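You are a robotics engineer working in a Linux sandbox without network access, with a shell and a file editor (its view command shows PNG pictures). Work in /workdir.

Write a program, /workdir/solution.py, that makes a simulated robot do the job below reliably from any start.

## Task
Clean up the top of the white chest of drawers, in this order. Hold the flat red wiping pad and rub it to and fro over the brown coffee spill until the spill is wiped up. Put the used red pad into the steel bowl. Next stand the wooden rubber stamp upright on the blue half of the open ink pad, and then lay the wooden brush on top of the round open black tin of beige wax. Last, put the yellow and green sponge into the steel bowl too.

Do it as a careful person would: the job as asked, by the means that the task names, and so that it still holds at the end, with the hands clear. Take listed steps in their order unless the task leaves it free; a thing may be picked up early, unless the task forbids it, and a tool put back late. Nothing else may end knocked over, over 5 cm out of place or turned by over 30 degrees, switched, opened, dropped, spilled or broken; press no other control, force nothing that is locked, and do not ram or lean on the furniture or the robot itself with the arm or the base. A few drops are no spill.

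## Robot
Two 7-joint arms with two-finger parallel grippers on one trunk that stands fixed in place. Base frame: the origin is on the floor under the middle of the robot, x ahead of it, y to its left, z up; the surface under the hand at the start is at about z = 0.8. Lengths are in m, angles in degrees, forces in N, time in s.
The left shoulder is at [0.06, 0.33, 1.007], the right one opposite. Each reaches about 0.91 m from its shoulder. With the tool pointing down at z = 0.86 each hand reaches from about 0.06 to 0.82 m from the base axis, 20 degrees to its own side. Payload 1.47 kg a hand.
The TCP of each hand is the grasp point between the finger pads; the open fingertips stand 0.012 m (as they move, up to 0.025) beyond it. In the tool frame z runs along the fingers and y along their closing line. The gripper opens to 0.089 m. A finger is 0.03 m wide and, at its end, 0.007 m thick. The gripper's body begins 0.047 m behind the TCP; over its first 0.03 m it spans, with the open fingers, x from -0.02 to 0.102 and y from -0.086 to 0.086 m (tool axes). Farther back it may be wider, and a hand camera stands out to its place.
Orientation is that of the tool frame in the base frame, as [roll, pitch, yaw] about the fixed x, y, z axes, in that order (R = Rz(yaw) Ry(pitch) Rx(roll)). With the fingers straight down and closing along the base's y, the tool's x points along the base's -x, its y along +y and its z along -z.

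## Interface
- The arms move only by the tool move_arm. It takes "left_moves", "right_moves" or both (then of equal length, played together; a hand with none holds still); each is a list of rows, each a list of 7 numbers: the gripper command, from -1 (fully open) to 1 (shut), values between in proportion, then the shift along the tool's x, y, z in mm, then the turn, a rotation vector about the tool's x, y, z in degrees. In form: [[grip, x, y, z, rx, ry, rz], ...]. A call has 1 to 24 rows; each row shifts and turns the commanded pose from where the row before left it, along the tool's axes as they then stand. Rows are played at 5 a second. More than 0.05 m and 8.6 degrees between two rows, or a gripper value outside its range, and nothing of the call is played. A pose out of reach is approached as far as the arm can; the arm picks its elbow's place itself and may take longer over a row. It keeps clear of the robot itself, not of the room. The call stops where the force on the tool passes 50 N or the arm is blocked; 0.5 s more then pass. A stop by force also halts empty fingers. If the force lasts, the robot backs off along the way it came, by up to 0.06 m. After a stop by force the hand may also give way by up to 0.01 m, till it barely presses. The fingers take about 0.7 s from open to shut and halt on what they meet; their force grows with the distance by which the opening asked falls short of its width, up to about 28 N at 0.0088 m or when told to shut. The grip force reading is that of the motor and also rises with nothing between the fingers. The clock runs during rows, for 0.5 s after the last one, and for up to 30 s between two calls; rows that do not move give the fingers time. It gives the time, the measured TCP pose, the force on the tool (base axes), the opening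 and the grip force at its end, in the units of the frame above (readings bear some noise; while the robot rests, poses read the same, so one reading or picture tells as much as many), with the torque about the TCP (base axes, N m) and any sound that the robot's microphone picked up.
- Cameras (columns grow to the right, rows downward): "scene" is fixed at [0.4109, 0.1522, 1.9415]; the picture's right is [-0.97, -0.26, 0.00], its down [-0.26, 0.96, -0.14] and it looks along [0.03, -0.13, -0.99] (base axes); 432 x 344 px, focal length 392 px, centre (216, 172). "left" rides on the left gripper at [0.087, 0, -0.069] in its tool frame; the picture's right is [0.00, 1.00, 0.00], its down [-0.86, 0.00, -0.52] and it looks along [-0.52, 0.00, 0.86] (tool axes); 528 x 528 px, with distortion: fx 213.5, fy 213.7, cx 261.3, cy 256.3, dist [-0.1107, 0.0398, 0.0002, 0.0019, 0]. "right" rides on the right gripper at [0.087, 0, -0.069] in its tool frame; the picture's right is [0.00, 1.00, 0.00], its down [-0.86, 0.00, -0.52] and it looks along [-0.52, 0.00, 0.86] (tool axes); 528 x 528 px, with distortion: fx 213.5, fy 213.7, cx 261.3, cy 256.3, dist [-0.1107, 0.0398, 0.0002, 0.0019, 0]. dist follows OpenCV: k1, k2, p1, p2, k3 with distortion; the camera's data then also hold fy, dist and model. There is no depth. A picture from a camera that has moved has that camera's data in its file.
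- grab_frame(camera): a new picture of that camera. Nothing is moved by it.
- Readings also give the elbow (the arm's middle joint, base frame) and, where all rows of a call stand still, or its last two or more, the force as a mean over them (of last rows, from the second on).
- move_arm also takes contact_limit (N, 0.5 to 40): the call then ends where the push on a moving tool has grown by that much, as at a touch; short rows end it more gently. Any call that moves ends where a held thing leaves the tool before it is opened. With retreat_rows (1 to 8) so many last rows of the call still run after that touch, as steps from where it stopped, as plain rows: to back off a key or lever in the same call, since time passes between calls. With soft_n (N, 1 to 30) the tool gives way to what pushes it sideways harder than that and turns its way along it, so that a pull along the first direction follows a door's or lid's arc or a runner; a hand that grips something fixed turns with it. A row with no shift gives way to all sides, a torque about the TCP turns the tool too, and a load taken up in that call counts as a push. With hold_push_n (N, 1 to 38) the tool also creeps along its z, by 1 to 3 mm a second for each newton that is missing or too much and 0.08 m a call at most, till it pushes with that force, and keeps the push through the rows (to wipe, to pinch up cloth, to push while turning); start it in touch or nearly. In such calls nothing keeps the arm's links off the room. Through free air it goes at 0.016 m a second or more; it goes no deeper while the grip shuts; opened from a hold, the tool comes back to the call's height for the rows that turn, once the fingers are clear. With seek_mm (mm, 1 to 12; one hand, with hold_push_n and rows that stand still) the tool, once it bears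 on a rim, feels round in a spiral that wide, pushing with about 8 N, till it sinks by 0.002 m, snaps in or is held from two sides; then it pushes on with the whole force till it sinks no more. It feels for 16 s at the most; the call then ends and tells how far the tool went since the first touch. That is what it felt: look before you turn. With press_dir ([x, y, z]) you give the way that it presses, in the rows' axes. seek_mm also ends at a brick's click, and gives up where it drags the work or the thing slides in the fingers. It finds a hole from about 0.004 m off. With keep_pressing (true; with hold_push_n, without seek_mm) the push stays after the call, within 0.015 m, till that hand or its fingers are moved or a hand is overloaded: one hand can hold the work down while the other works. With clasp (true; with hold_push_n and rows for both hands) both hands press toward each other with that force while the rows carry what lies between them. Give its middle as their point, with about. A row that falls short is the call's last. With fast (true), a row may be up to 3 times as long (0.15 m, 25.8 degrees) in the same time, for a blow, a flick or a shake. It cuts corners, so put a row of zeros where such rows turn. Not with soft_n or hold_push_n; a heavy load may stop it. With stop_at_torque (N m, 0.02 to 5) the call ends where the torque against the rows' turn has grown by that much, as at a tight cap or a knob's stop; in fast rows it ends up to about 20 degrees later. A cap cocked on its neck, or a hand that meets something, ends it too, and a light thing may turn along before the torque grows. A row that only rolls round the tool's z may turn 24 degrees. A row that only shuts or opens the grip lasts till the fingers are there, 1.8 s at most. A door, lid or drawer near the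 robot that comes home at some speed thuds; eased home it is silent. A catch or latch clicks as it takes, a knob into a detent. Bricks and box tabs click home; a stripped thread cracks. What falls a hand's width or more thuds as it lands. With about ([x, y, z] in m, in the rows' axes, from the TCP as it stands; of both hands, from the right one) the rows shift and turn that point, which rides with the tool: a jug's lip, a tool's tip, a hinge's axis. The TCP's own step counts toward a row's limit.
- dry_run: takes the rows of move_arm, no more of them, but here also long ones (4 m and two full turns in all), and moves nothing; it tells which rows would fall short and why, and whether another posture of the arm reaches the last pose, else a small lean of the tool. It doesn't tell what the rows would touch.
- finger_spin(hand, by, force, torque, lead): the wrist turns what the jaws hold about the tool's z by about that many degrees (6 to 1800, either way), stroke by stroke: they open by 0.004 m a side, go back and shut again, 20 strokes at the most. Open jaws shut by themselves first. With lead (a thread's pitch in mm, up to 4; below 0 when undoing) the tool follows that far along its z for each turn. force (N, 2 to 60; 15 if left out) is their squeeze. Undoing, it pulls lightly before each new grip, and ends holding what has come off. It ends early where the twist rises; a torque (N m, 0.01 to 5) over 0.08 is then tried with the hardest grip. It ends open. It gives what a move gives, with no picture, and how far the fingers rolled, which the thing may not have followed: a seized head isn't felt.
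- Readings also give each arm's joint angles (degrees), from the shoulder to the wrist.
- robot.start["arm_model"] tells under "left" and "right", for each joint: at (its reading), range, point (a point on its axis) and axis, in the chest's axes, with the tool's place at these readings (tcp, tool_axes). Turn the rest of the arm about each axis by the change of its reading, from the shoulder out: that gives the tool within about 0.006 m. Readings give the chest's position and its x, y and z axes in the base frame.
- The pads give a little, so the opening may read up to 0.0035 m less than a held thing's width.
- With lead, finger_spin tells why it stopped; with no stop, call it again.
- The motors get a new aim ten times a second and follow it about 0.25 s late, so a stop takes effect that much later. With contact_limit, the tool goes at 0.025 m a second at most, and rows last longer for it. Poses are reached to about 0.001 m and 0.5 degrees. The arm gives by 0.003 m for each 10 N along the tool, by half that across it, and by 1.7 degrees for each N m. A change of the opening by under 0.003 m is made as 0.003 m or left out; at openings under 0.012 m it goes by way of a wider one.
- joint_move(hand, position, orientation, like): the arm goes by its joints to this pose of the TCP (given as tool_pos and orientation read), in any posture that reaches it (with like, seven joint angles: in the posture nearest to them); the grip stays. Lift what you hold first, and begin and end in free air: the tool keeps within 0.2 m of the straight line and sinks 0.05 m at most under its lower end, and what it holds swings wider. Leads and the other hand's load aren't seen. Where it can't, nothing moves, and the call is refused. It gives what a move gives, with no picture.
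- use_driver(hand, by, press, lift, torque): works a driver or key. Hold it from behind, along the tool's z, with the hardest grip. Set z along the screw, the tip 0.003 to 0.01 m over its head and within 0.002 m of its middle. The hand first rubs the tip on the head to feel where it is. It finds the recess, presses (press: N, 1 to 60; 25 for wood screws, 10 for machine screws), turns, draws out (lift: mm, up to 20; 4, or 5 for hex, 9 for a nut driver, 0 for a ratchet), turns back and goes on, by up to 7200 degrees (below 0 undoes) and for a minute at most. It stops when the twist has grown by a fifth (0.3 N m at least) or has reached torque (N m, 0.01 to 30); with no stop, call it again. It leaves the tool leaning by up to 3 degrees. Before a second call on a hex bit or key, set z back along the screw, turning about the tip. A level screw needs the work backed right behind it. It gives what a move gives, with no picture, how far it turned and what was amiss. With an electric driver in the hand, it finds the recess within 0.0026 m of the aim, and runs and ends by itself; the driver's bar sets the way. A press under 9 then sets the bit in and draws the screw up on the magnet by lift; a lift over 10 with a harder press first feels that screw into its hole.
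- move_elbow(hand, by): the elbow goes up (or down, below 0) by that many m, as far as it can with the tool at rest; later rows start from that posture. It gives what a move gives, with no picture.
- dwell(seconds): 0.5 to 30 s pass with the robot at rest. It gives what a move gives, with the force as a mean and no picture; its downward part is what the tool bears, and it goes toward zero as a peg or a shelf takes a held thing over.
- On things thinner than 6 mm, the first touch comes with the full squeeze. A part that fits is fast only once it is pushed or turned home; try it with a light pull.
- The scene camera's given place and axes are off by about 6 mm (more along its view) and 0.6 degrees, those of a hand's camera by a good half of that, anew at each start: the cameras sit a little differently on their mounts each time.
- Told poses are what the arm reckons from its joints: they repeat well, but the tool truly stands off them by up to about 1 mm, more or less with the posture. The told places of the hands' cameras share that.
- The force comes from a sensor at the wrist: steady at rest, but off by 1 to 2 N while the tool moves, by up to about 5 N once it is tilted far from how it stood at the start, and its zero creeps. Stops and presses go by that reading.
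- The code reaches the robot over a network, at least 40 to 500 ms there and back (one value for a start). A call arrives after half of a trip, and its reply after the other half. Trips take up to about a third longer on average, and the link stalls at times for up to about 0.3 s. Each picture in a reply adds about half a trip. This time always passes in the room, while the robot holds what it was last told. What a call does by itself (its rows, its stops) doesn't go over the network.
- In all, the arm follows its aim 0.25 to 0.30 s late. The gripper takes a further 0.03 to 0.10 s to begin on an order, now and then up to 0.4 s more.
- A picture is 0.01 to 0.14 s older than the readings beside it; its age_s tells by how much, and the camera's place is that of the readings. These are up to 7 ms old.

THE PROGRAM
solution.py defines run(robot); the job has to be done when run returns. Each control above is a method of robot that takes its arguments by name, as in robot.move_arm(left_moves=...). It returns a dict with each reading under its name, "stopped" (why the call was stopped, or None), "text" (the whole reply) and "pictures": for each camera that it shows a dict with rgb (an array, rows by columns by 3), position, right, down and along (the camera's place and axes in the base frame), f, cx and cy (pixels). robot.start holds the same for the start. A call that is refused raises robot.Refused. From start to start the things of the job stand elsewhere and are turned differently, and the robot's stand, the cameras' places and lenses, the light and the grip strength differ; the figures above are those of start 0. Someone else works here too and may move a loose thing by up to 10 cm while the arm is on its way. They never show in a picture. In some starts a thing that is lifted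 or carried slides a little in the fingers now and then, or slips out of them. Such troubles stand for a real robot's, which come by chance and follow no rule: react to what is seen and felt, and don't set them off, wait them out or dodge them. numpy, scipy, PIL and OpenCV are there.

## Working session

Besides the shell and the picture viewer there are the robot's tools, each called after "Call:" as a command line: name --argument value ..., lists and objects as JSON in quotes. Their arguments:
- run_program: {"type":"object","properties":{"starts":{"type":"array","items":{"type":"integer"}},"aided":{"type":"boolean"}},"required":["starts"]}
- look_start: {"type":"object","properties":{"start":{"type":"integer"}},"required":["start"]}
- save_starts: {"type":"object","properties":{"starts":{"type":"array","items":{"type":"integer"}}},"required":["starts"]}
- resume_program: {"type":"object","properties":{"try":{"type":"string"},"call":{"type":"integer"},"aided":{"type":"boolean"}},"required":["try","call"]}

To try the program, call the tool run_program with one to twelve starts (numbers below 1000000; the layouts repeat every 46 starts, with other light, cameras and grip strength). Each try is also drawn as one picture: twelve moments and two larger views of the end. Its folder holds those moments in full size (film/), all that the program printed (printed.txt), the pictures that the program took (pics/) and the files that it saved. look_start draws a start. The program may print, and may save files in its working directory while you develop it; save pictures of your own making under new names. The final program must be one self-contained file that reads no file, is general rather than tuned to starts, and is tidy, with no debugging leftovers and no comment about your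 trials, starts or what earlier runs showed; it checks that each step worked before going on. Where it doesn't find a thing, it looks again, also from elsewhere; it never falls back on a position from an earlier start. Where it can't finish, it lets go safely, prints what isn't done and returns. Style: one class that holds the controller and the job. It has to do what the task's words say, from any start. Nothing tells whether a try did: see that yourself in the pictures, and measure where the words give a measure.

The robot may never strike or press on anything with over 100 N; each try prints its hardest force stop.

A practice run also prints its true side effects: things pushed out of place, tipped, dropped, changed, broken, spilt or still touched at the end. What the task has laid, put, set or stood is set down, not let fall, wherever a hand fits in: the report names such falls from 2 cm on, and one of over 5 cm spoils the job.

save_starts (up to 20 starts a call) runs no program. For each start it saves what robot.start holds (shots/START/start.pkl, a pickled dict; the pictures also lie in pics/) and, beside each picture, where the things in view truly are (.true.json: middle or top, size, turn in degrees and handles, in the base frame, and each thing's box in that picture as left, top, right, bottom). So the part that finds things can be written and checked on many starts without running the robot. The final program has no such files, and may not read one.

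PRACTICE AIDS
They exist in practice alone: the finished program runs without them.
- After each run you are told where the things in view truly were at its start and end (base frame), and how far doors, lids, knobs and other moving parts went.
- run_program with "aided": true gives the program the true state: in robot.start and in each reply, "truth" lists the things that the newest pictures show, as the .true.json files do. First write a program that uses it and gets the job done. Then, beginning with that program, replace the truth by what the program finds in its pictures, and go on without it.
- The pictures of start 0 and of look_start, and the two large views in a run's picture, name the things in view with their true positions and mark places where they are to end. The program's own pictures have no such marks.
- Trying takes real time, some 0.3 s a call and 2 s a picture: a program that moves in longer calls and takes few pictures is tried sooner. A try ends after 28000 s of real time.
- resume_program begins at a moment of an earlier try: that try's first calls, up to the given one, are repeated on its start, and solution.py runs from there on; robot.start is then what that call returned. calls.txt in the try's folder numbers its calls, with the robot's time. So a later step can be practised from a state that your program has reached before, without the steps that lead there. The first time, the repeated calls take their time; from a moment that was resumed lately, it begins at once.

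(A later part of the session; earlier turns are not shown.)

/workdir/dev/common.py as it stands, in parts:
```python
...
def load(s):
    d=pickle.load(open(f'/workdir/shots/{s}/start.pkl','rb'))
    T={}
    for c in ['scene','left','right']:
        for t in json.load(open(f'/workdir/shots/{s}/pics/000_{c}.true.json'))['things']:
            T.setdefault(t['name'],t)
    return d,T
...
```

```bash
cd /workdir && cat dev/fake.py dev/trace.py dev/rep.py dev/common.py dev/mont.py
```

```text
import sys,time,pickle,copy,os
os.environ['OMP_NUM_THREADS']='1'; os.environ['OPENBLAS_NUM_THREADS']='1'
sys.path.insert(0,'/workdir/dev')
SRC=''.join(open('/workdir/src/'+f).read() for f in ('a_geom.py','b_vision.py','c_see.py','d_move.py','e_plan.py','f_job.py'))
open('/tmp/sol_%d.py'%os.getpid(),'w').write(SRC)
exec(compile(SRC,'/tmp/sol_%d.py'%os.getpid(),'exec'))
cv2.setNumThreads(1)
from common import load,save,tile,label
np.set_printoptions(precision=3,suppress=True,linewidth=200)
NAMES={'bowl':'steel bowl','pad':'scouring pad','ink pad':'ink pad','tin':'open tin of shoe wax','sponge':'sponge','stamp':'rubber stamp','brush':'pale wax brush','bottle':'proofer spray','jug':'measuring jug','timer':'kitchen timer'}
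def offset(T):
    return np.array(T['job card']['centre'][:2])-[0.43,0.35] if 'job card' in T else np.array(T['proofer spray']['centre'][:2])-[0.43,-0.332]
def true_things(T):
    out={}; T=dict(T); o=offset(T)
    T['measuring jug']={'centre':list(o+[0.635,0.49])}; T['kitchen timer']={'centre':list(o+[0.71,0.35])}
    for n,tn in NAMES.items():
        t=T.get(tn) or (T.get('dial') if n=='timer' else None)
        if not t: continue
        yaw=t.get('yaw',0)
        if 'corners' in t:
            k=np.array(t['corners']); e=max([k[1]-k[0],k[2]-k[1]],key=lambda v:norm(v[:2])); yaw=float(bearing(e))
        if n=='brush': yaw-=90
        rest=RESTS[n][0] if n in RESTS else resting(None,SHAPES[n])
        out[n]=posed(n,rest,*t['centre'][:2],yaw,0.0); out[n].shown=1
    return out
class Robot:
    class Refused(Exception): pass
    def __init__(s,d):
        s.start=d; s.now={k:v for k,v in d.items() if k!='pictures'}; s.arms={h:arm_model(d,h) for h in SIDES}; s.t=0; s.calls=0; s.heldgap={h:0 for h in SIDES}; s.log=[]
    def set(s,h,q):
        tcp,ax,_,_=forward(s.arms[h],q[None]); s.now[h+'_joint angles']=np.degrees(q); s.now[h+'_tool_pos']=tcp[0]; s.now[h+'_orientation']=Rotation.from_matrix(ax[0]).as_euler('xyz',degrees=True)
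    def move_arm(s,left_moves=None,right_moves=None,**kw):
        h='left' if left_moves else 'right'; rows=np.array(left_moves or right_moves)
        assert len(rows)<=24 and norm(rows[:,1:4]).max()<=50 and norm(rows[:,4:]).max()<=8.6 and np.abs(rows[:,0]).max()<=1,rows
        p=np.array(s.now[h+'_tool_pos']); R=Rotation.from_euler('xyz',s.now[h+'_orientation'],degrees=True).as_matrix(); q=np.radians(s.now[h+'_joint angles'])
        for r in rows:
            p=p+R@r[1:4]/1000; R=R@Rotation.from_rotvec(r[4:],degrees=True).as_matrix()
            q=inverse(s.arms[h],q[None],np.r_[p,angles_of(R)][None],4)[0][0]
        s.set(h,q); s.now[h+'_finger_gap']=max(OPEN*(1-rows[-1,0])/2,s.heldgap[h]); s.now[h+'_grasp_force']=20; s.now['stopped']=None
        s.t+=0.2*len(rows)+0.8; s.calls+=1
        return dict(s.now)
    def joint_move(s,hand,position,orientation,like):
        s.set(hand,np.radians(like)); s.t+=3; s.calls+=1; return dict(s.now)
class Fake(Cleaner):
    def __init__(s,d,T,verbose=False):
        super().__init__(Robot(d)); s.world=true_things(T); s.T=T; s.notes=[]; s.verbose=verbose
    def note(s,t):
        s.notes.append(t)
        if s.verbose: print(t)
    def look(s,*c): return []
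    def update(s,views,names=LOOSE,surely=False):
        shown={n for n in names if n in s.world}
        for n in shown: s.things[n]=copy.copy(s.world[n])
        return shown
    def begin(s):
        views=[s.view_of(s.now['pictures'][h]) for h in SIDES]
        for h in SIDES: s.swing(h,mirrored(PARK,h))
        off=offset(s.T); s.front,s.right=0.34+off[0],-0.40+off[1]
        s.top=s.inset(GRID)>0; s.update([],LOOSE+STANDING)
        cells=norm((GRID-off-[0.51,0.05])/[0.037,0.037])<1; s.truespill=cells
        Cleaner.note_spill(s,views)
        if s.spill is None: s.spill=s.dirty=cells; s.note('NOSPILL')
    def note_spill(s,v): pass
    def residue(s,h): return np.zeros_like(s.spill)
    def shed(s,h,p): pass
    def holds(s,h,n):
        s.robot.heldgap[h]=s.now[h+'_finger_gap']={'pad':0.007,'stamp':0.031,'brush':0.036,'sponge':0.042}[n]; return True
    def feel(s,h,goal,force=2.5):
        touch=bool(s.held[h]) or s.gap(h)<0.002 or force==3
        s.play(h,s.rows(h,[lifted(goal,0.007) if touch else goal],0.005)); return touch
    def pick(s,name,goal,plan):
        s.note(f'{name} {plan.hand[0]} g{plan.grasp[3:].round()} r{plan.release[3:].round()}'.replace('. ',' ').replace('.]',']').replace('  ',' '))
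        h=super().pick(name,goal,plan); del s.world[name]; return h
    def let_go(s,h):
        l=s.held[h]; p=s.pose(h); R=frames(p[3:]); at=p[:3]+R@l.at; s.robot.heldgap[h]=0
        if norm((at-s.world['bowl'].at)[:2])<0.06: s.in_bowl.add(l.name)
        else:
            t=posed(l.name,RESTS[l.name][0],*at[:2],float(bearing((R@l.axes)[:,0])),s.floor_under(l.name,at[:2])); t.shown=1; s.world[l.name]=t
        super().let_go(h)
    def shove(s,name,shifts):
        sh=super().shove(name,shifts); s.world[name].at=s.world[name].at+sh; s.note(f'SHOVE {name} {sh[:2]}'); return sh
    def stroke(s,h,d):
        r=super().stroke(h,d); s.note(f'stroke {r[0][3]:.0f} {norm(r[0][:3]-r[1][:3]):.2f} {r[2].sum()/d.sum():.2f}'); return r
    def recover(s):
        import traceback
        s.note('TROUBLE '+str(sys.exc_info()[1])); 
        if s.verbose: traceback.print_exc()
        super().recover()
if __name__=='__main__':
    import io,contextlib
    starts=[int(a) for a in sys.argv[1:] if a!='v']
    for st in starts:
        d,T=load(st); c=Fake(d,T,'v' in sys.argv); t=time.time(); o=io.StringIO()
        if 'v' in sys.argv: c.work()
        else:
            with contextlib.redirect_stdout(o): c.work()
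        print(st,f'cpu {time.time()-t:.0f} sim {c.robot.t:.0f} calls {c.robot.calls}',' | '.join(c.notes)[:700],o.getvalue().splitlines()[-1:],flush=True)


import time, traceback, sys, pickle
np.set_printoptions(precision=3, suppress=True, linewidth=200)
_NAMES={'bowl':'steel bowl','pad':'scouring pad','ink pad':'ink pad','tin':'open tin of shoe wax','sponge':'sponge','stamp':'rubber stamp','brush':'pale wax brush','bottle':'proofer spray','jug':'measuring jug','timer':'dial'}
class _Tap:
    def __init__(s, robot):
        s.r=robot; s.start=robot.start; s.Refused=robot.Refused; s.n=0; s.truth={}; s.f=open('log.txt','w'); s.note(robot.start); s.t=0; s.frames=[]
    def note(s, r):
        tr=r.get('truth') or []
        if isinstance(tr,dict): tr=tr.get('things',[])
        for t in tr: s.truth[t['name']]=t
        s.t=r.get('t',getattr(s,'t',0))
    def log(s,*a): print(f'[{s.n} {s.t:.0f}s]',*a,file=s.f,flush=True)
    def __getattr__(s,name):
        def call(**kw):
            r=getattr(s.r,name)(**kw); s.n+=1; s.note(r)
            if name=='move_arm':
                h='left' if 'left_moves' in kw else 'right'; opts={k:v for k,v in kw.items() if 'moves' not in k}
                if opts or r['stopped'] or len(kw[h+'_moves'])==1:
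                    s.log('   .',h,len(kw[h+'_moves']),{k:v for k,v in opts.items() if k!='press_dir'},np.array(r[h+'_tool_pos']),'F',np.array(r[h+'_ft_force']).round(1),'gap',r[h+'_finger_gap'],r[h+'_grasp_force'],(r['stopped'] or '')[-45:])
            if name=='joint_move': s.log('   . joint_move',kw['hand'],r['stopped'] or '')
            return r
        return call
class _Traced(Cleaner):
    def __init__(s,robot):
        s.tap=_Tap(robot); super().__init__(s.tap); s.shots=[]
    def view_of(s,p):
        s.shots.append((s.tap.n,{k:v for k,v in p.items() if k!='rgb'},{k:v for k,v in s.now.items() if k.startswith(('left','right'))},dict(s.held),dict(s.things),dict(s.tap.truth),(s.front,s.right)))
        return super().view_of(p)
    def update(s,views,names=LOOSE,surely=False):
        t0=time.process_time(); shown=super().update(views,names,surely); out=[]
        for n in names:
            if n in shown:
                t=s.things[n]; tr=s.tap.truth.get(_NAMES[n]); txt=f'{n[:3]} q{t.quality:.2f}'
                k=[r is t.rest for r in RESTS.get(n,[t.rest])].index(True)
                if k: txt+=f' rest{k}'
                if tr:
                    e=norm(t.at[:2]-tr['centre'][:2])*1000; txt+=f' e{e:.0f}'+('!' if e>9 else '')
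                    if n in('brush','stamp','ink pad','pad') and 'yaw' in tr:
                        txt+=f" a{wrap(t.yaw-tr['yaw']+(90 if n=='brush' else 0),360 if n=='ink pad' else 180):.0f}"
                else: txt+=f' ({t.at[0]:.3f},{t.at[1]:.3f},{t.yaw:.0f})'
                out.append(txt)
            elif n not in s.in_bowl and not any(l and l.name==n for l in s.held.values()): out.append(n[:3]+' -')
        s.tap.log('  see',len(views),' | '.join(out),f'cpu{time.process_time()-t0:.1f}')
        return shown
    def begin(s):
        super().begin(); s.tap.log('top',round(s.front,3),round(s.right,3),'spill',None if s.spill is None else (s.spill.sum()*4,GRID[s.spill].mean(0)))
    def pick(s,name,goal,plan):
        s.tap.log('PICK',name,plan.hand,plan.grasp,'->',plan.release); return super().pick(name,goal,plan)
    def lower(s,hand,release,b):
        s.tap.log('LOWER',s.held[hand].name,release); return super().lower(hand,release,b)
    def shove(s,name,shifts):
        s.tap.log('SHOVE',name); r=super().shove(name,shifts); s.tap.log('  shoved',r); return r
    def stroke(s,h,d):
        r=super().stroke(h,d); s.tap.log('STROKE',r[0],r[1][:2],'covers',r[2].sum(),'of',d.sum()); return r
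    def residue(s,h):
        r=super().residue(h); s.tap.log('  residue',r.sum()); return r
    def survey(s,*n):
        s.tap.log('SURVEY',n); super().survey(*n)
        if s.in_bowl: s.tap.log('  in bowl',s.in_bowl)
    def move(s,hand,*way,step=0.03):
        super().move(hand,*way,step=step)
    def recover(s):
        s.tap.log('TROUBLE',sys.exc_info()[1],[f.name for f in traceback.extract_tb(sys.exc_info()[2])][1:])
        try: super().recover()
        except Exception as e: s.tap.log('RECOVER FAILED',e); raise
def run(robot):
    c=_Traced(robot)
    try: c.work()
    finally:
        c.tap.log('END'); pickle.dump(c.shots,open('shots.pkl','wb'))
import sys,time,pickle,copy,os,glob
os.environ['OMP_NUM_THREADS']='1'; os.environ['OPENBLAS_NUM_THREADS']='1'
sys.path.insert(0,'/workdir/dev')
SRC=''.join(open('/workdir/src/'+f).read() for f in ('a_geom.py','b_vision.py','c_see.py','d_move.py','e_plan.py','f_job.py'))
exec(compile(SRC,'/workdir/dev/_all.py','exec')); open('/workdir/dev/_all.py','w').write(SRC)
cv2.setNumThreads(1)
from common import load,save,tile,label
np.set_printoptions(precision=3,suppress=True,linewidth=200)
NAMES={'bowl':'steel bowl','pad':'scouring pad','ink pad':'ink pad','tin':'open tin of shoe wax','sponge':'sponge','stamp':'rubber stamp','brush':'pale wax brush','bottle':'proofer spray','jug':'measuring jug','timer':'dial','card':'job card'}
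def relink(t):
    t=copy.copy(t)
    if t.name in RESTS:
        same=[r for r in RESTS[t.name] if np.allclose(r.tip,t.rest.tip) and r.colour==t.rest.colour]
        t.rest=same[0] if same else RESTS[t.name][0]
    return t
class Run:
    def __init__(s,run):
        s.dir=glob.glob('/workdir/runs/'+run+'*')[0] if not os.path.isdir('/workdir/runs/'+run) else '/workdir/runs/'+run
        s.shots=pickle.load(open(s.dir+'/shots.pkl','rb')); s.start=int(s.dir.split('start')[-1])
        s.c=Cleaner(Record(start=load(s.start%46)[0]))
        s.index={}; s.files=[f for f in sorted(glob.glob(s.dir+'/pics/*.png'),key=lambda f:int(os.path.basename(f).split('_')[0])) if '/000_' not in f]
        for k,sh in enumerate(s.shots): s.index[sh[0] if sh[0] else -k-1]=k
    def picture(s,n):
        sh=s.shots[s.index[n]]; p=dict(sh[1])
        f=s.files[[int(l.split()[0]) for l in open(s.dir+'/calls.txt') if 'grab_frame' in l].index(n)] if n>0 else s.dir+'/pics/000_%s.png'%('left','right')[-n-1]
        p['rgb']=np.ascontiguousarray(cv2.imread(f)[:,:,::-1]); return p
    def at(s,*ns):
        c=s.c; V=[]
        for n in ns:
            sh=s.shots[s.index[n]]; c.now=sh[2]; c.held=dict(sh[3]); c.things={k:relink(v) for k,v in sh[4].items()}
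            c.front,c.right=sh[6] if sh[6][0] else s.shots[-1][6]
            if sh[6][0]: c.top=c.inset(GRID)>0
            V.append(c.view_of(s.picture(n))); s.truth=sh[5]
        return V
def show(v): return ((v.rgb*170).clip(0,255)*np.where(v.seen,1,0.5)[...,None]+np.where(v.seen,0,1)[...,None]*[60,0,60]).astype(np.uint8)
def crop(v,thing,r=0.09,mask=None,parts=None,z=4):
    im=show(v); c=cast(v,thing.at+[0,0,0.02]).astype(int); k=int(r/CELL)
    w=(slice(max(c[0]-k,0),c[0]+k),slice(max(c[1]-k,0),c[1]+k))
    im=cv2.resize(im[w],None,fx=z,fy=z,interpolation=cv2.INTER_CUBIC)
    for m,col in ((mask,(0,255,0)),(outline(v,placed(thing,parts or thing.rest.parts)),(255,0,255))):
        if m is not None:
            cs,_=cv2.findContours(cv2.resize(m[w].astype(np.uint8),None,fx=z,fy=z,interpolation=cv2.INTER_NEAREST),cv2.RETR_LIST,cv2.CHAIN_APPROX_NONE); cv2.drawContours(im,cs,-1,col,1)
    return im[::-1,::-1]
def truly(T,n):
    t=T[NAMES[n]]; yaw=t.get('yaw',0)
    if 'corners' in t:
        k=np.array(t['corners']); e=max([k[1]-k[0],k[2]-k[1]],key=lambda v:norm(v[:2])); yaw=float(bearing(e))
    if n=='brush': yaw-=90
    fl=t['foot_top_z'][0]-TOP if 'foot_top_z' in t else 0
    return posed(n,RESTS[n][0] if n in RESTS else resting(None,SHAPES[n]),*t['centre'][:2],yaw,fl)
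import pickle, json, numpy as np, cv2
def load(s):
    d=pickle.load(open(f'/workdir/shots/{s}/start.pkl','rb'))
    T={}
    for c in ['scene','left','right']:
        for t in json.load(open(f'/workdir/shots/{s}/pics/000_{c}.true.json'))['things']:
            T.setdefault(t['name'],t)
    return d,T
def save(name,rgb):
    cv2.imwrite('/workdir/view/'+name,np.ascontiguousarray(rgb[:,:,::-1]))
def tile(ims,cols):
    h=max(i.shape[0] for i in ims); w=max(i.shape[1] for i in ims)
    rows=(len(ims)+cols-1)//cols
    out=np.zeros((rows*h,cols*w,3),np.uint8)
    for k,i in enumerate(ims):
        out[(k//cols)*h:(k//cols)*h+i.shape[0],(k%cols)*w:(k%cols)*w+i.shape[1]]=i
    return out
def label(im,t):
    im=np.ascontiguousarray(im); cv2.putText(im,str(t),(4,18),cv2.FONT_HERSHEY_SIMPLEX,0.6,(255,0,255),2); return im
def project(p,P):
    P=np.asarray(P,float); d=P-p['position']
    x=d@p['right']; y=d@p['down']; z=d@p['along']
    zz=np.where(z>1e-3,z,np.nan)
    x=x/zz; y=y/zz
    if 'dist' in p:
        k1,k2,p1,p2,k3=p['dist']; r2=x*x+y*y
        g=1+k1*r2+k2*r2*r2+k3*r2**3
        x,y=x*g+2*p1*x*y+p2*(r2+2*x*x), y*g+p1*(r2+2*y*y)+2*p2*x*y
    return np.stack([p['cx']+p['f']*x,p['cy']+p.get('fy',p['f'])*y],-1)
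def top(p,z=0.8,res=0.002,x0=0.15,x1=0.95,y0=-0.6,y1=0.7):
    xs=np.arange(x1,x0,-res); ys=np.arange(y1,y0,-res)
    X,Y=np.meshgrid(xs,ys,indexing='ij')
    uv=np.nan_to_num(project(p,np.stack([X,Y,np.full_like(X,z)],-1)),nan=-10).astype(np.float32)
    return cv2.remap(p['rgb'],uv[...,0],uv[...,1],cv2.INTER_CUBIC)
def loadpic(f):
    p=json.load(open(f[:-4]+'.json')); p={k:(np.array(v) if isinstance(v,list) else v) for k,v in p.items()}
    p['rgb']=np.ascontiguousarray(cv2.imread(f)[:,:,::-1]); return p
def grid(im,res,x1,y1,step=0.02):
    im=np.ascontiguousarray(im)
    for i in range(im.shape[0]):
        x=x1-i*res
        if abs(x/step-round(x/step))<res/step/2: im[i,::4]=(0,160,255); cv2.putText(im,'%.2f'%x,(0,i),0,0.3,(0,0,255))
    for j in range(im.shape[1]):
        y=y1-j*res
        if abs(y/step-round(y/step))<res/step/2: im[::4,j]=(0,160,255); cv2.putText(im,'%.2f'%y,(j-12,im.shape[0]-3),0,0.3,(0,0,255))
    return im
import sys,glob,os
from common import *
run=sys.argv[1]; cols=int(sys.argv[2]); sc=float(sys.argv[3])
fs=[f for p in sys.argv[4:] for f in sorted(glob.glob(f'/workdir/runs/{run}/pics/{p}*.png'))] if len(sys.argv)>4 else sorted(glob.glob(f'/workdir/runs/{run}/pics/*.png'))[3:]
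ims=[label(cv2.resize(cv2.imread(f)[:,:,::-1],None,fx=sc,fy=sc,interpolation=cv2.INTER_AREA if sc<1 else cv2.INTER_CUBIC),os.path.basename(f)[:-4]) for f in fs]
save('m.png',tile(ims,cols))
```

```bash
cd /workdir/dev && python3 -c "
from common import *
for s in (4,5,6):
    T=load(s)[1]
    print(list(T))
    if 'job card' in T: print(T['job card']); break
for k,v in load(0)[1].items(): print(k,v)
"; ls /workdir/runs; cat /workdir/runs/013_start0/log.txt | cut -c1-220 | head -120
```

```text
['scouring pad', 'steel bowl', 'rubber stamp', 'ink pad', 'pale wax brush', 'open tin of shoe wax', 'sponge', 'proofer spray trigger', 'job card', 'proofer spray', 'ink pad lid', 'cream cleaner', 'dial', 'measuring jug']
{'name': 'job card', 'centre': [0.38, 0.3, 0.801], 'size': [0.1, 0.06, 0.002], 'yaw': -85.0, 'tilt': 0, 'foot_top_z': [0.8, 0.802], 'box': [73, 110, 96, 132]}
scouring pad {'name': 'scouring pad', 'centre': [0.431, -0.134, 0.805], 'size': [0.15, 0.1, 0.009], 'yaw': 123.0, 'tilt': 0, 'foot_top_z': [0.8, 0.809], 'box': [212, 99, 259, 155]}
steel bowl {'name': 'steel bowl', 'centre': [0.693, -0.281, 0.848], 'size': [0.226, 0.223, 0.096], 'yaw': 95.0, 'tilt': 0, 'foot_top_z': [0.8, 0.896], 'box': [120, 8, 200, 85]}
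rubber stamp {'name': 'rubber stamp', 'centre': [0.434, 0.168, 0.839], 'size': [0.062, 0.032, 0.078], 'yaw': 62.0, 'tilt': 0, 'foot_top_z': [0.8, 0.878], 'handles': [[0.434, 0.168, 0.861]], 'box': [197, 215, 216, 238]}
ink pad {'name': 'ink pad', 'centre': [0.603, 0.147, 0.807], 'size': [0.11, 0.072, 0.014], 'yaw': -173.0, 'tilt': 0, 'foot_top_z': [0.8, 0.814], 'box': [132, 189, 174, 219]}
pale wax brush {'name': 'pale wax brush', 'centre': [0.613, -0.071, 0.818], 'size': [0.036, 0.12, 0.036], 'yaw': 113.0, 'tilt': 0, 'foot_top_z': [0.8, 0.836], 'box': [148, 121, 191, 140]}
open tin of shoe wax {'name': 'open tin of shoe wax', 'centre': [0.789, 0.064, 0.809], 'size': [0.076, 0.076, 0.018], 'yaw': 11.0, 'tilt': 0, 'foot_top_z': [0.8, 0.818], 'box': [86, 146, 113, 173]}
sponge {'name': 'sponge', 'centre': [0.604, 0.326, 0.816], 'corners': [[0.657, 0.334, 0.817], [0.576, 0.372, 0.803], [0.551, 0.318, 0.817], [0.632, 0.28, 0.829]], 'top_z': 0.832, 'box': [114, 247, 154, 286]}
proofer spray trigger {'name': 'proofer spray trigger', 'centre': [0.43, -0.301, 0.98], 'handles': [[0.43, -0.294, 0.975]], 'moves': 'turns', 'axis': [-1.0, 0.0, 0.0], 'pivot': [0.43, -0.305, 1.003], 'now': -0.0, 'shut_open': [0.0, 20.0]}
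proofer spray {'name': 'proofer spray', 'centre': [0.43, -0.332, 0.912], 'size': [0.099, 0.052, 0.225], 'yaw': -90.0, 'tilt': 0, 'foot_top_z': [0.8, 1.025], 'box': [244, 16, 268, 74]}
004_start0
005_start0
006_start0
006_start1
007_start0
008_start0
009_start0
010_start0
011_start0
012_start46
012_start47
012_start48
012_start49
013_start0
013_start1
[1 4s]    . joint_move left 
[2 7s]    . joint_move right 
[4 7s]   see 4 bow q0.41 e5 | bot q0.58 e4 | tim q0.80 e4 | jug q0.55 e16! | pad q0.87 e3 a0 | sta q0.73 e2 a4 | bru q0.72 e5 a-4 | spo q0.87 e2 | ink q0.89 e4 a0 | tin q0.87 e2 cpu1.4
[4 7s] top 0.34 -0.4 spill (np.int64(2496), array([0.513, 0.048]))
[4 7s] SURVEY ('pad', 'bowl')
[6 7s]   see 2 bow q0.43 e3 | pad q0.87 e3 a2 | sta q0.71 e3 a12 | bru q0.73 e4 a6 | spo q0.89 e2 | ink q0.92 e1 a-0 | tin q0.92 e3 cpu0.4
[6 7s] PICK pad right [ 0.413 -0.102  0.821 34.5    0.    -3.   ] -> [ 0.694 -0.274  0.858 -0.    -0.     0.   ]
[9 14s]   see 2 bow q0.37 e4 | pad q0.89 e3 a2 | sta q0.77 e2 a6 | bru q0.79 e5 a-2 | spo q0.98 e1 | ink q1.00 e3 a-1 | tin q0.92 e0 cpu0.3
[11 20s]    . right 13 {'contact_limit': 3} [ 0.413 -0.102  0.815] F [-0.4  0.3  1.6] gap 0.0887 0.4  the row's line, as far along as the tool got
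[12 21s]    . right 3 {'contact_limit': 3} [ 0.413 -0.102  0.815] F [0.2 0.1 1.6] gap 0.0887 0.1  the row's line, as far along as the tool got
[13 22s]    . right 2 {'hold_push_n': 4} [ 0.413 -0.102  0.815] F [-1.  -0.5  4.3] gap 0.0887 0.1 
[14 26s]    . right 3 {'hold_push_n': 4} [ 0.414 -0.103  0.83 ] F [ 1.5 -1.6  4.7] gap 0.0064 19.3 
[15 28s] STROKE [ 0.488  0.102  0.83  -0.    -0.     0.   ] [0.488 0.032] covers 606 of 624
[18 36s]    . right 2 {'hold_push_n': 6} [0.488 0.103 0.836] F [-0.1  0.5  1.1] gap 0.0064 18.6 
[19 38s]    . right 9 {'hold_push_n': 6} [0.489 0.099 0.829] F [-0.2 -2.7  5.5] gap 0.0064 19.2 
[20 41s]    . right 9 {'hold_push_n': 6} [0.488 0.102 0.83 ] F [-0.4 -3.2  6. ] gap 0.0064 18.6 
[21 43s]    . right 9 {'hold_push_n': 6} [0.488 0.102 0.829] F [-0.2 -3.1  6.3] gap 0.0064 19.1 
[24 45s]   see 2 bow q0.31 e1 | sta q0.62 rest2 e29! a79 | bru - | spo q0.99 e1 | ink q0.97 e2 a-0 | tin q0.91 e2 cpu0.3
[27 48s]   residue 0
[27 48s] STROKE [  0.495  -0.016   0.83  180.     -0.      0.   ] [0.495 0.019] covers 18 of 18
[31 62s]    . right 2 {'hold_push_n': 6} [ 0.494 -0.017  0.836] F [ 0.  -0.6  1. ] gap 0.0064 18.8 
[32 63s]    . right 5 {'hold_push_n': 6} [ 0.495 -0.015  0.831] F [0.4 1.6 3.2] gap 0.0064 19.9 
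[33 65s]    . right 5 {'hold_push_n': 6} [ 0.495 -0.015  0.83 ] F [0.5 1.9 4.1] gap 0.0064 19.5 
[34 66s]    . right 5 {'hold_push_n': 6} [ 0.495 -0.016  0.83 ] F [0.4 2.1 4.5] gap 0.0064 19.5 
[37 69s]   see 2 bow q0.32 e1 | sta q0.80 e2 a12 | bru q0.89 e7 a0 | spo q0.84 e4 | ink q0.89 e7 a0 | tin q0.88 e1 cpu0.3
[37 69s]   residue 0
[39 75s]   see 1 bow q0.38 e10! cpu0.1
[42 77s]   see 2 bow q0.44 e3 cpu0.1
[42 77s] LOWER pad [ 0.678 -0.287  0.858 75.    -0.     0.   ]
[44 84s]    . right 14 {'contact_limit': 4} [ 0.678 -0.286  0.859] F [-0.6  0.4  0.4] gap 0.0064 18.7 
[45 86s]    . right 1 {} [ 0.678 -0.286  0.859] F [-0.2  0.2  0.3] gap 0.0887 0.2 
[48 89s] SURVEY ('pad', 'bowl')
[51 94s]   see 2 bow q0.46 e3 | pad - | sta q0.71 e3 a10 | bru q0.75 e3 a3 | spo q0.89 e2 | ink q0.89 e3 a2 | tin q0.92 e3 cpu0.3
[54 99s]   see 1 bow q0.36 e3 | pad - | sta q0.79 e1 a-3 | bru q0.78 e3 a-4 | spo q0.99 e1 | ink q1.00 e3 a-1 | tin q0.97 e1 cpu0.2
[54 99s]   see 3 bow q0.49 e3 | pad - | sta q0.73 e1 a10 | bru q0.76 e2 a3 | spo q0.91 e0 | ink q0.94 e3 a-0 | tin q0.94 e3 cpu0.5
[57 104s]   see 1 bow q0.45 e4 | pad - | sta q0.75 e5 a9 | bru q0.80 e6 a2 | spo q1.00 e694! | ink q0.94 e5 a-1 | tin q0.94 e6 cpu0.1
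[57 104s]   see 4 bow q0.52 e3 | pad - | sta q0.73 e3 a8 | bru q0.76 e4 a3 | spo q0.91 e2 | ink q0.93 e2 a0 | tin q0.93 e3 cpu0.7
[60 108s]   see 1 bow q0.39 e1 | pad - | sta q0.81 e2 a-8 | bru q0.78 e5 a6 | spo q0.99 e2 | ink q1.00 e2 a-1 | tin q0.92 e2 cpu0.2
[60 108s]   see 5 bow q0.54 e3 | pad - | sta q0.73 e2 a10 | bru q0.76 e2 a3 | spo q0.92 e0 | ink q0.95 e2 a-0 | tin q0.92 e3 cpu0.9
[63 114s]   see 1 bow q0.44 e6 | pad - | sta q0.72 e7 a18 | bru q0.79 e5 a3 | spo q0.96 e6 | ink q0.93 e7 a-1 | tin q0.95 e4 cpu0.2
[63 114s]   see 6 bow q0.54 e3 | sta q0.71 e3 a8 | bru q0.77 e2 a3 | spo q0.92 e1 | ink q0.93 e2 a0 | tin q0.93 e3 cpu1.0
[63 114s]   in bowl {'pad'}
[63 114s] SURVEY ('stamp', 'ink pad')
[65 114s]   see 2 bow q0.45 e3 | sta q0.70 e2 a7 | bru q0.74 e3 a3 | spo q0.88 e1 | ink q0.91 e2 a-1 | tin q0.92 e2 cpu0.3
[65 114s]   in bowl {'pad'}
[65 114s] PICK stamp left [ 0.436  0.168  0.858 15.     0.     0.   ] -> [  0.603   0.145   0.872 -48.25   -0.      0.   ]
[68 120s]   see 2 bow q0.44 e7 | sta q0.79 e1 a-14 | bru q0.78 e5 a3 | spo q0.84 e9 | ink q0.96 e2 a-2 | tin q0.94 e4 cpu0.3
[70 124s]    . left 9 {'contact_limit': 2.5} [0.434 0.168 0.858] F [-0.2 -0.1  0. ] gap 0.0641 0.0 
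[71 126s]    . left 1 {} [0.434 0.168 0.858] F [ 0.  -0.3  0. ] gap 0.0307 28.1 
[74 130s]   see 1 ink q1.00 e2 a-0 cpu0.0
[77 132s]   see 2 ink q0.96 e2 a-0 cpu0.0
[77 132s] LOWER stamp [  0.602   0.148   0.872 -26.25   -0.      0.   ]
[78 134s]    . left 1 {} [0.601 0.149 0.906] F [-0.4 -0.1 -0.8] gap 0.0307 27.9 
[79 136s]    . left 9 {'contact_limit': 2.5} [0.602 0.148 0.873] F [ 0.2 -0.3  0.6] gap 0.0307 27.7  the row's line, as far along as the tool got
[80 137s]    . left 2 {'contact_limit': 2.5} [0.602 0.148 0.873] F [-0.5  0.2  0.2] gap 0.0307 28.0  the row's line, as far along as the tool got
[81 138s]    . left 1 {} [0.603 0.148 0.872] F [-0.2  0.  -0.2] gap 0.056 0.2 
[82 140s] SURVEY ('stamp', 'ink pad')
[85 144s]   see 2 bow q0.46 e3 | sta q0.69 e2 a22 | bru q0.73 e3 a0 | spo q0.88 e2 | ink q0.83 e1 a1 | tin q0.91 e2 cpu0.3
[85 144s]   in bowl {'pad'}
[85 144s] SURVEY ('brush', 'tin')
[87 144s]   see 2 bow q0.45 e3 | sta q0.69 e2 a28 | bru q0.74 e3 a6 | spo q0.88 e0 | ink q0.80 e1 a1 | tin q0.91 e2 cpu0.3
[87 144s]   in bowl {'pad'}
[87 144s] PICK brush left [ 0.602 -0.081  0.832 29.    40.     0.   ] -> [  0.777   0.077   0.85  -60.     40.      0.   ]
[91 153s]   see 2 bow q0.49 e6 | sta q0.74 e3 a29 | bru q0.74 e4 a-1 | spo q0.83 e8 | ink q0.82 e2 a0 | tin q0.96 e2 cpu0.3
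[93 158s]    . left 10 {'contact_limit': 2.5} [ 0.595 -0.079  0.832] F [ 0.  -0.7 -0.8] gap 0.0641 0.0 
[94 160s]    . left 1 {} [ 0.595 -0.079  0.832] F [-0.2 -0.6 -0.6] gap 0.036 28.0 
[98 171s]   see 1 tin q0.90 e7 cpu0.0
[101 174s]   see 2 tin - cpu0.0
[101 174s] LOWER brush [  0.776   0.08    0.85  -60.     40.      0.   ]
[102 175s]    . left 1 {} [0.77  0.092 0.885] F [-0.1 -0.5 -1. ] gap 0.036 27.7 
[103 178s]    . left 9 {'contact_limit': 2.5} [0.776 0.08  0.85 ] F [-0.4 -0.1 -0.6] gap 0.036 28.2  the row's line, as far along as the tool got
[104 179s]    . left 2 {'contact_limit': 2.5} [0.776 0.08  0.85 ] F [-0.1 -0.2 -0.4] gap 0.036 27.3  the row's line, as far along as the tool got
[105 180s]    . left 1 {} [0.775 0.081 0.85 ] F [ 0.  -0.1 -0.9] gap 0.0499 0.0 
[106 182s] SURVEY ('brush', 'tin')
[109 186s]   see 2 bow q0.45 e3 | sta q0.69 e4 a18 | bru q0.71 e4 a-0 | spo q0.88 e2 | ink q0.82 e2 a3 | tin - cpu0.3
[112 192s]   see 1 bow q0.37 e3 | sta q0.76 e1 a-20 | bru q0.71 e4 a4 | spo q0.99 e1 | ink q0.88 e4 a-0 | tin - cpu0.1
[112 192s]   see 3 bow q0.48 e3 | sta q0.68 e2 a14 | bru q0.70 e4 a2 | spo q0.91 e0 | ink q0.89 e3 a1 | tin - cpu0.5
[115 198s]   see 1 bow q0.45 e4 | sta q0.70 e3 a20 | bru q0.80 e8 a1 | spo q1.00 e695! | ink q0.84 e4 a2 | tin - cpu0.1
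[115 198s]   see 4 bow q0.52 e3 | sta q0.68 e2 a22 | bru q0.71 e5 a2 | spo q0.90 e2 | ink q0.84 e2 a2 | tin - cpu0.6
[118 204s]   see 1 bow q0.39 e1 | sta q0.78 e1 a-12 | bru q0.66 e8 a4 | spo q0.99 e1 | ink q0.94 e3 a0 | tin - cpu0.1
[118 204s]   see 5 bow q0.54 e3 | sta q0.69 e2 a14 | bru q0.69 e4 a3 | spo q0.92 e0 | ink q0.88 e2 a0 | tin - cpu0.8
[121 211s]   see 1 bow q0.44 e6 | sta q0.67 e3 a34 | bru q0.79 e10! a3 | spo q0.95 e7 | ink q0.82 e4 a2 | tin - cpu0.1
[121 211s]   see 6 bow q0.54 e3 | sta q0.68 e2 a14 | bru q0.71 e4 a2 | spo q0.91 e2 | ink q0.87 e2 a2 | tin - cpu0.9
[122 211s]   see 1 bow q0.49 e18! | sta q0.65 e10! a-12 | bru q0.57 e7 a-18 | spo q1.00 e699! | ink q0.91 e9! a-0 | tin - cpu0.1
[122 211s] TROUBLE can't find the tin ['survey', 'survey']
[122 211s] SURVEY ('brush', 'tin')
[124 211s]   see 2 bow q0.45 e3 | sta q0.70 e3 a24 | bru q0.73 e4 a-0 | spo q0.89 e2 | ink q0.81 e1 a1 | tin - cpu0.3
[127 219s]   see 1 bow q0.36 e3 | sta q0.77 e3 a-18 | bru q0.71 e4 a4 | spo q0.99 e1 | ink q0.91 e3 a0 | tin - cpu0.2
[127 219s]   see 3 bow q0.48 e3 | sta q0.69 e2 a-17 | bru q0.71 e3 a2 | spo q0.92 e1 | ink q0.88 e3 a1 | tin - cpu0.5
[130 224s]   see 1 bow q0.45 e4 | sta q0.70 e2 a20 | bru q0.77 e8 a1 | spo q1.00 e696! | ink q0.84 e3 a2 | tin - cpu0.1
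[130 224s]   see 4 bow q0.52 e3 | sta q0.69 e2 a22 | bru q0.72 e4 a2 | spo q0.91 e2 | ink q0.84 e2 a2 | tin - cpu0.6
[133 229s]   see 1 bow q0.38 e3 | sta q0.78 e2 a-6 | bru q0.67 e6 a0 | spo q0.99 e1 | ink q0.96 e2 a-0 | tin - cpu0.1
[133 229s]   see 5 bow q0.54 e3 | sta q0.70 e2 a10 | bru q0.70 e3 a2 | spo q0.93 e1 | ink q0.90 e2 a1 | tin - cpu0.8
[136 236s]   see 1 bow q0.44 e6 | sta q0.68 e3 a28 | bru q0.78 e8 a0 | spo q0.96 e7 | ink q0.84 e3 a1 | tin - cpu0.1
[136 236s]   see 6 bow q0.54 e3 | sta q0.69 e1 a18 | bru q0.71 e4 a0 | spo q0.93 e2 | ink q0.86 e1 a0 | tin - cpu1.0
[137 236s]   see 1 bow q0.49 e18! | sta q0.64 e9! a-14 | bru q0.55 e14! a-13 | spo q1.00 e699! | ink q0.91 e10! a-0 | tin - cpu0.1
[137 236s] TROUBLE can't find the tin ['survey', 'survey']
[137 236s] SURVEY ('brush', 'tin')
[139 236s]   see 2 bow q0.46 e3 | sta q0.70 e3 a28 | bru q0.71 e4 a2 | spo q0.88 e3 | ink q0.80 e2 a2 | tin - cpu0.3
[142 244s]   see 1 bow q0.36 e3 | sta q0.76 e3 a-13 | bru q0.69 e6 a4 | spo q0.99 e1 | ink q0.92 e4 a1 | tin - cpu0.1
[142 244s]   see 3 bow q0.49 e3 | sta q0.70 e2 a-20 | bru q0.70 e4 a2 | spo q0.91 e0 | ink q0.86 e3 a1 | tin - cpu0.4
[145 249s]   see 1 bow q0.45 e4 | sta q0.70 e2 a22 | bru q0.76 e7 a3 | spo q1.00 e694! | ink q0.83 e4 a1 | tin - cpu0.1
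[145 249s]   see 4 bow q0.52 e3 | sta q0.68 e2 a16 | bru q0.72 e6 a2 | spo q0.90 e0 | ink q0.86 e2 a1 | tin - cpu0.6
[148 254s]   see 1 bow q0.39 e1 | sta q0.78 e2 a-10 | bru q0.66 e8 a2 | spo q0.99 e1 | ink q0.95 e3 a0 | tin - cpu0.1
[148 254s]   see 5 bow q0.54 e3 | sta q0.69 e3 a8 | bru q0.70 e4 a2 | spo q0.92 e0 | ink q0.90 e2 a1 | tin - cpu0.7
[151 261s]   see 1 bow q0.44 e6 | sta q0.67 e3 a25 | bru q0.78 e11! a0 | spo q0.95 e7 | ink q0.87 e4 a2 | tin - cpu0.1
[151 261s]   see 6 bow q0.54 e3 | sta q0.68 e1 a17 | bru q0.71 e5 a1 | spo q0.91 e1 | ink q0.86 e2 a-1 | tin - cpu0.9
[152 261s]   see 1 bow q0.49 e18! | sta q0.64 e9 a-14 | bru q0.55 e14! a-13 | spo q1.00 e699! | ink q0.91 e9! a-0 | tin - cpu0.1
[152 261s] TROUBLE can't find the tin ['survey', 'survey']
[152 261s] SURVEY ('brush', 'tin')
[154 261s]   see 2 bow q0.46 e3 | sta q0.70 e2 a21 | bru q0.70 e4 a-1 | spo q0.89 e2 | ink q0.83 e2 a2 | tin - cpu0.3
[157 267s]   see 1 bow q0.36 e3 | sta q0.77 e3 a-16 | bru q0.70 e5 a4 | spo q0.99 e1 | ink q0.92 e3 a-0 | tin - cpu0.1
[157 267s]   see 3 bow q0.49 e3 | sta q0.69 e3 a-13 | bru q0.69 e5 a2 | spo q0.92 e0 | ink q0.89 e3 a0 | tin - cpu0.4
[160 272s]   see 1 bow q0.45 e4 | sta q0.70 e4 a26 | bru q0.79 e7 a1 | spo q1.00 e695! | ink q0.82 e3 a1 | tin - cpu0.1
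[160 272s]   see 4 bow q0.52 e3 | sta q0.69 e2 a14 | bru q0.70 e5 a4 | spo q0.91 e2 | ink q0.87 e1 a1 | tin - cpu0.6
[163 277s]   see 1 bow q0.38 e1 | sta q0.77 e3 a-12 | bru q0.67 e7 a2 | spo q1.00 e2 | ink q0.94 e2 a1 | tin - cpu0.1
[163 277s]   see 5 bow q0.54 e3 | sta q0.70 e3 a14 | bru q0.69 e4 a2 | spo q0.93 e0 | ink q0.88 e2 a1 | tin - cpu0.8
[166 283s]   see 1 bow q0.44 e6 | sta q0.68 e3 a25 | bru q0.76 e9 a0 | spo q0.95 e6 | ink q0.85 e4 a2 | tin - cpu0.1
[166 283s]   see 6 bow q0.54 e3 | sta q0.68 e2 a14 | bru q0.71 e4 a1 | spo q0.92 e1 | ink q0.87 e1 a1 | tin - cpu0.9
[167 283s]   see 1 bow q0.49 e18! | sta q0.65 e9! a-12 | bru q0.55 e10! a-13 | spo q1.00 e698! | ink q0.91 e9! a-0 | tin - cpu0.1
```

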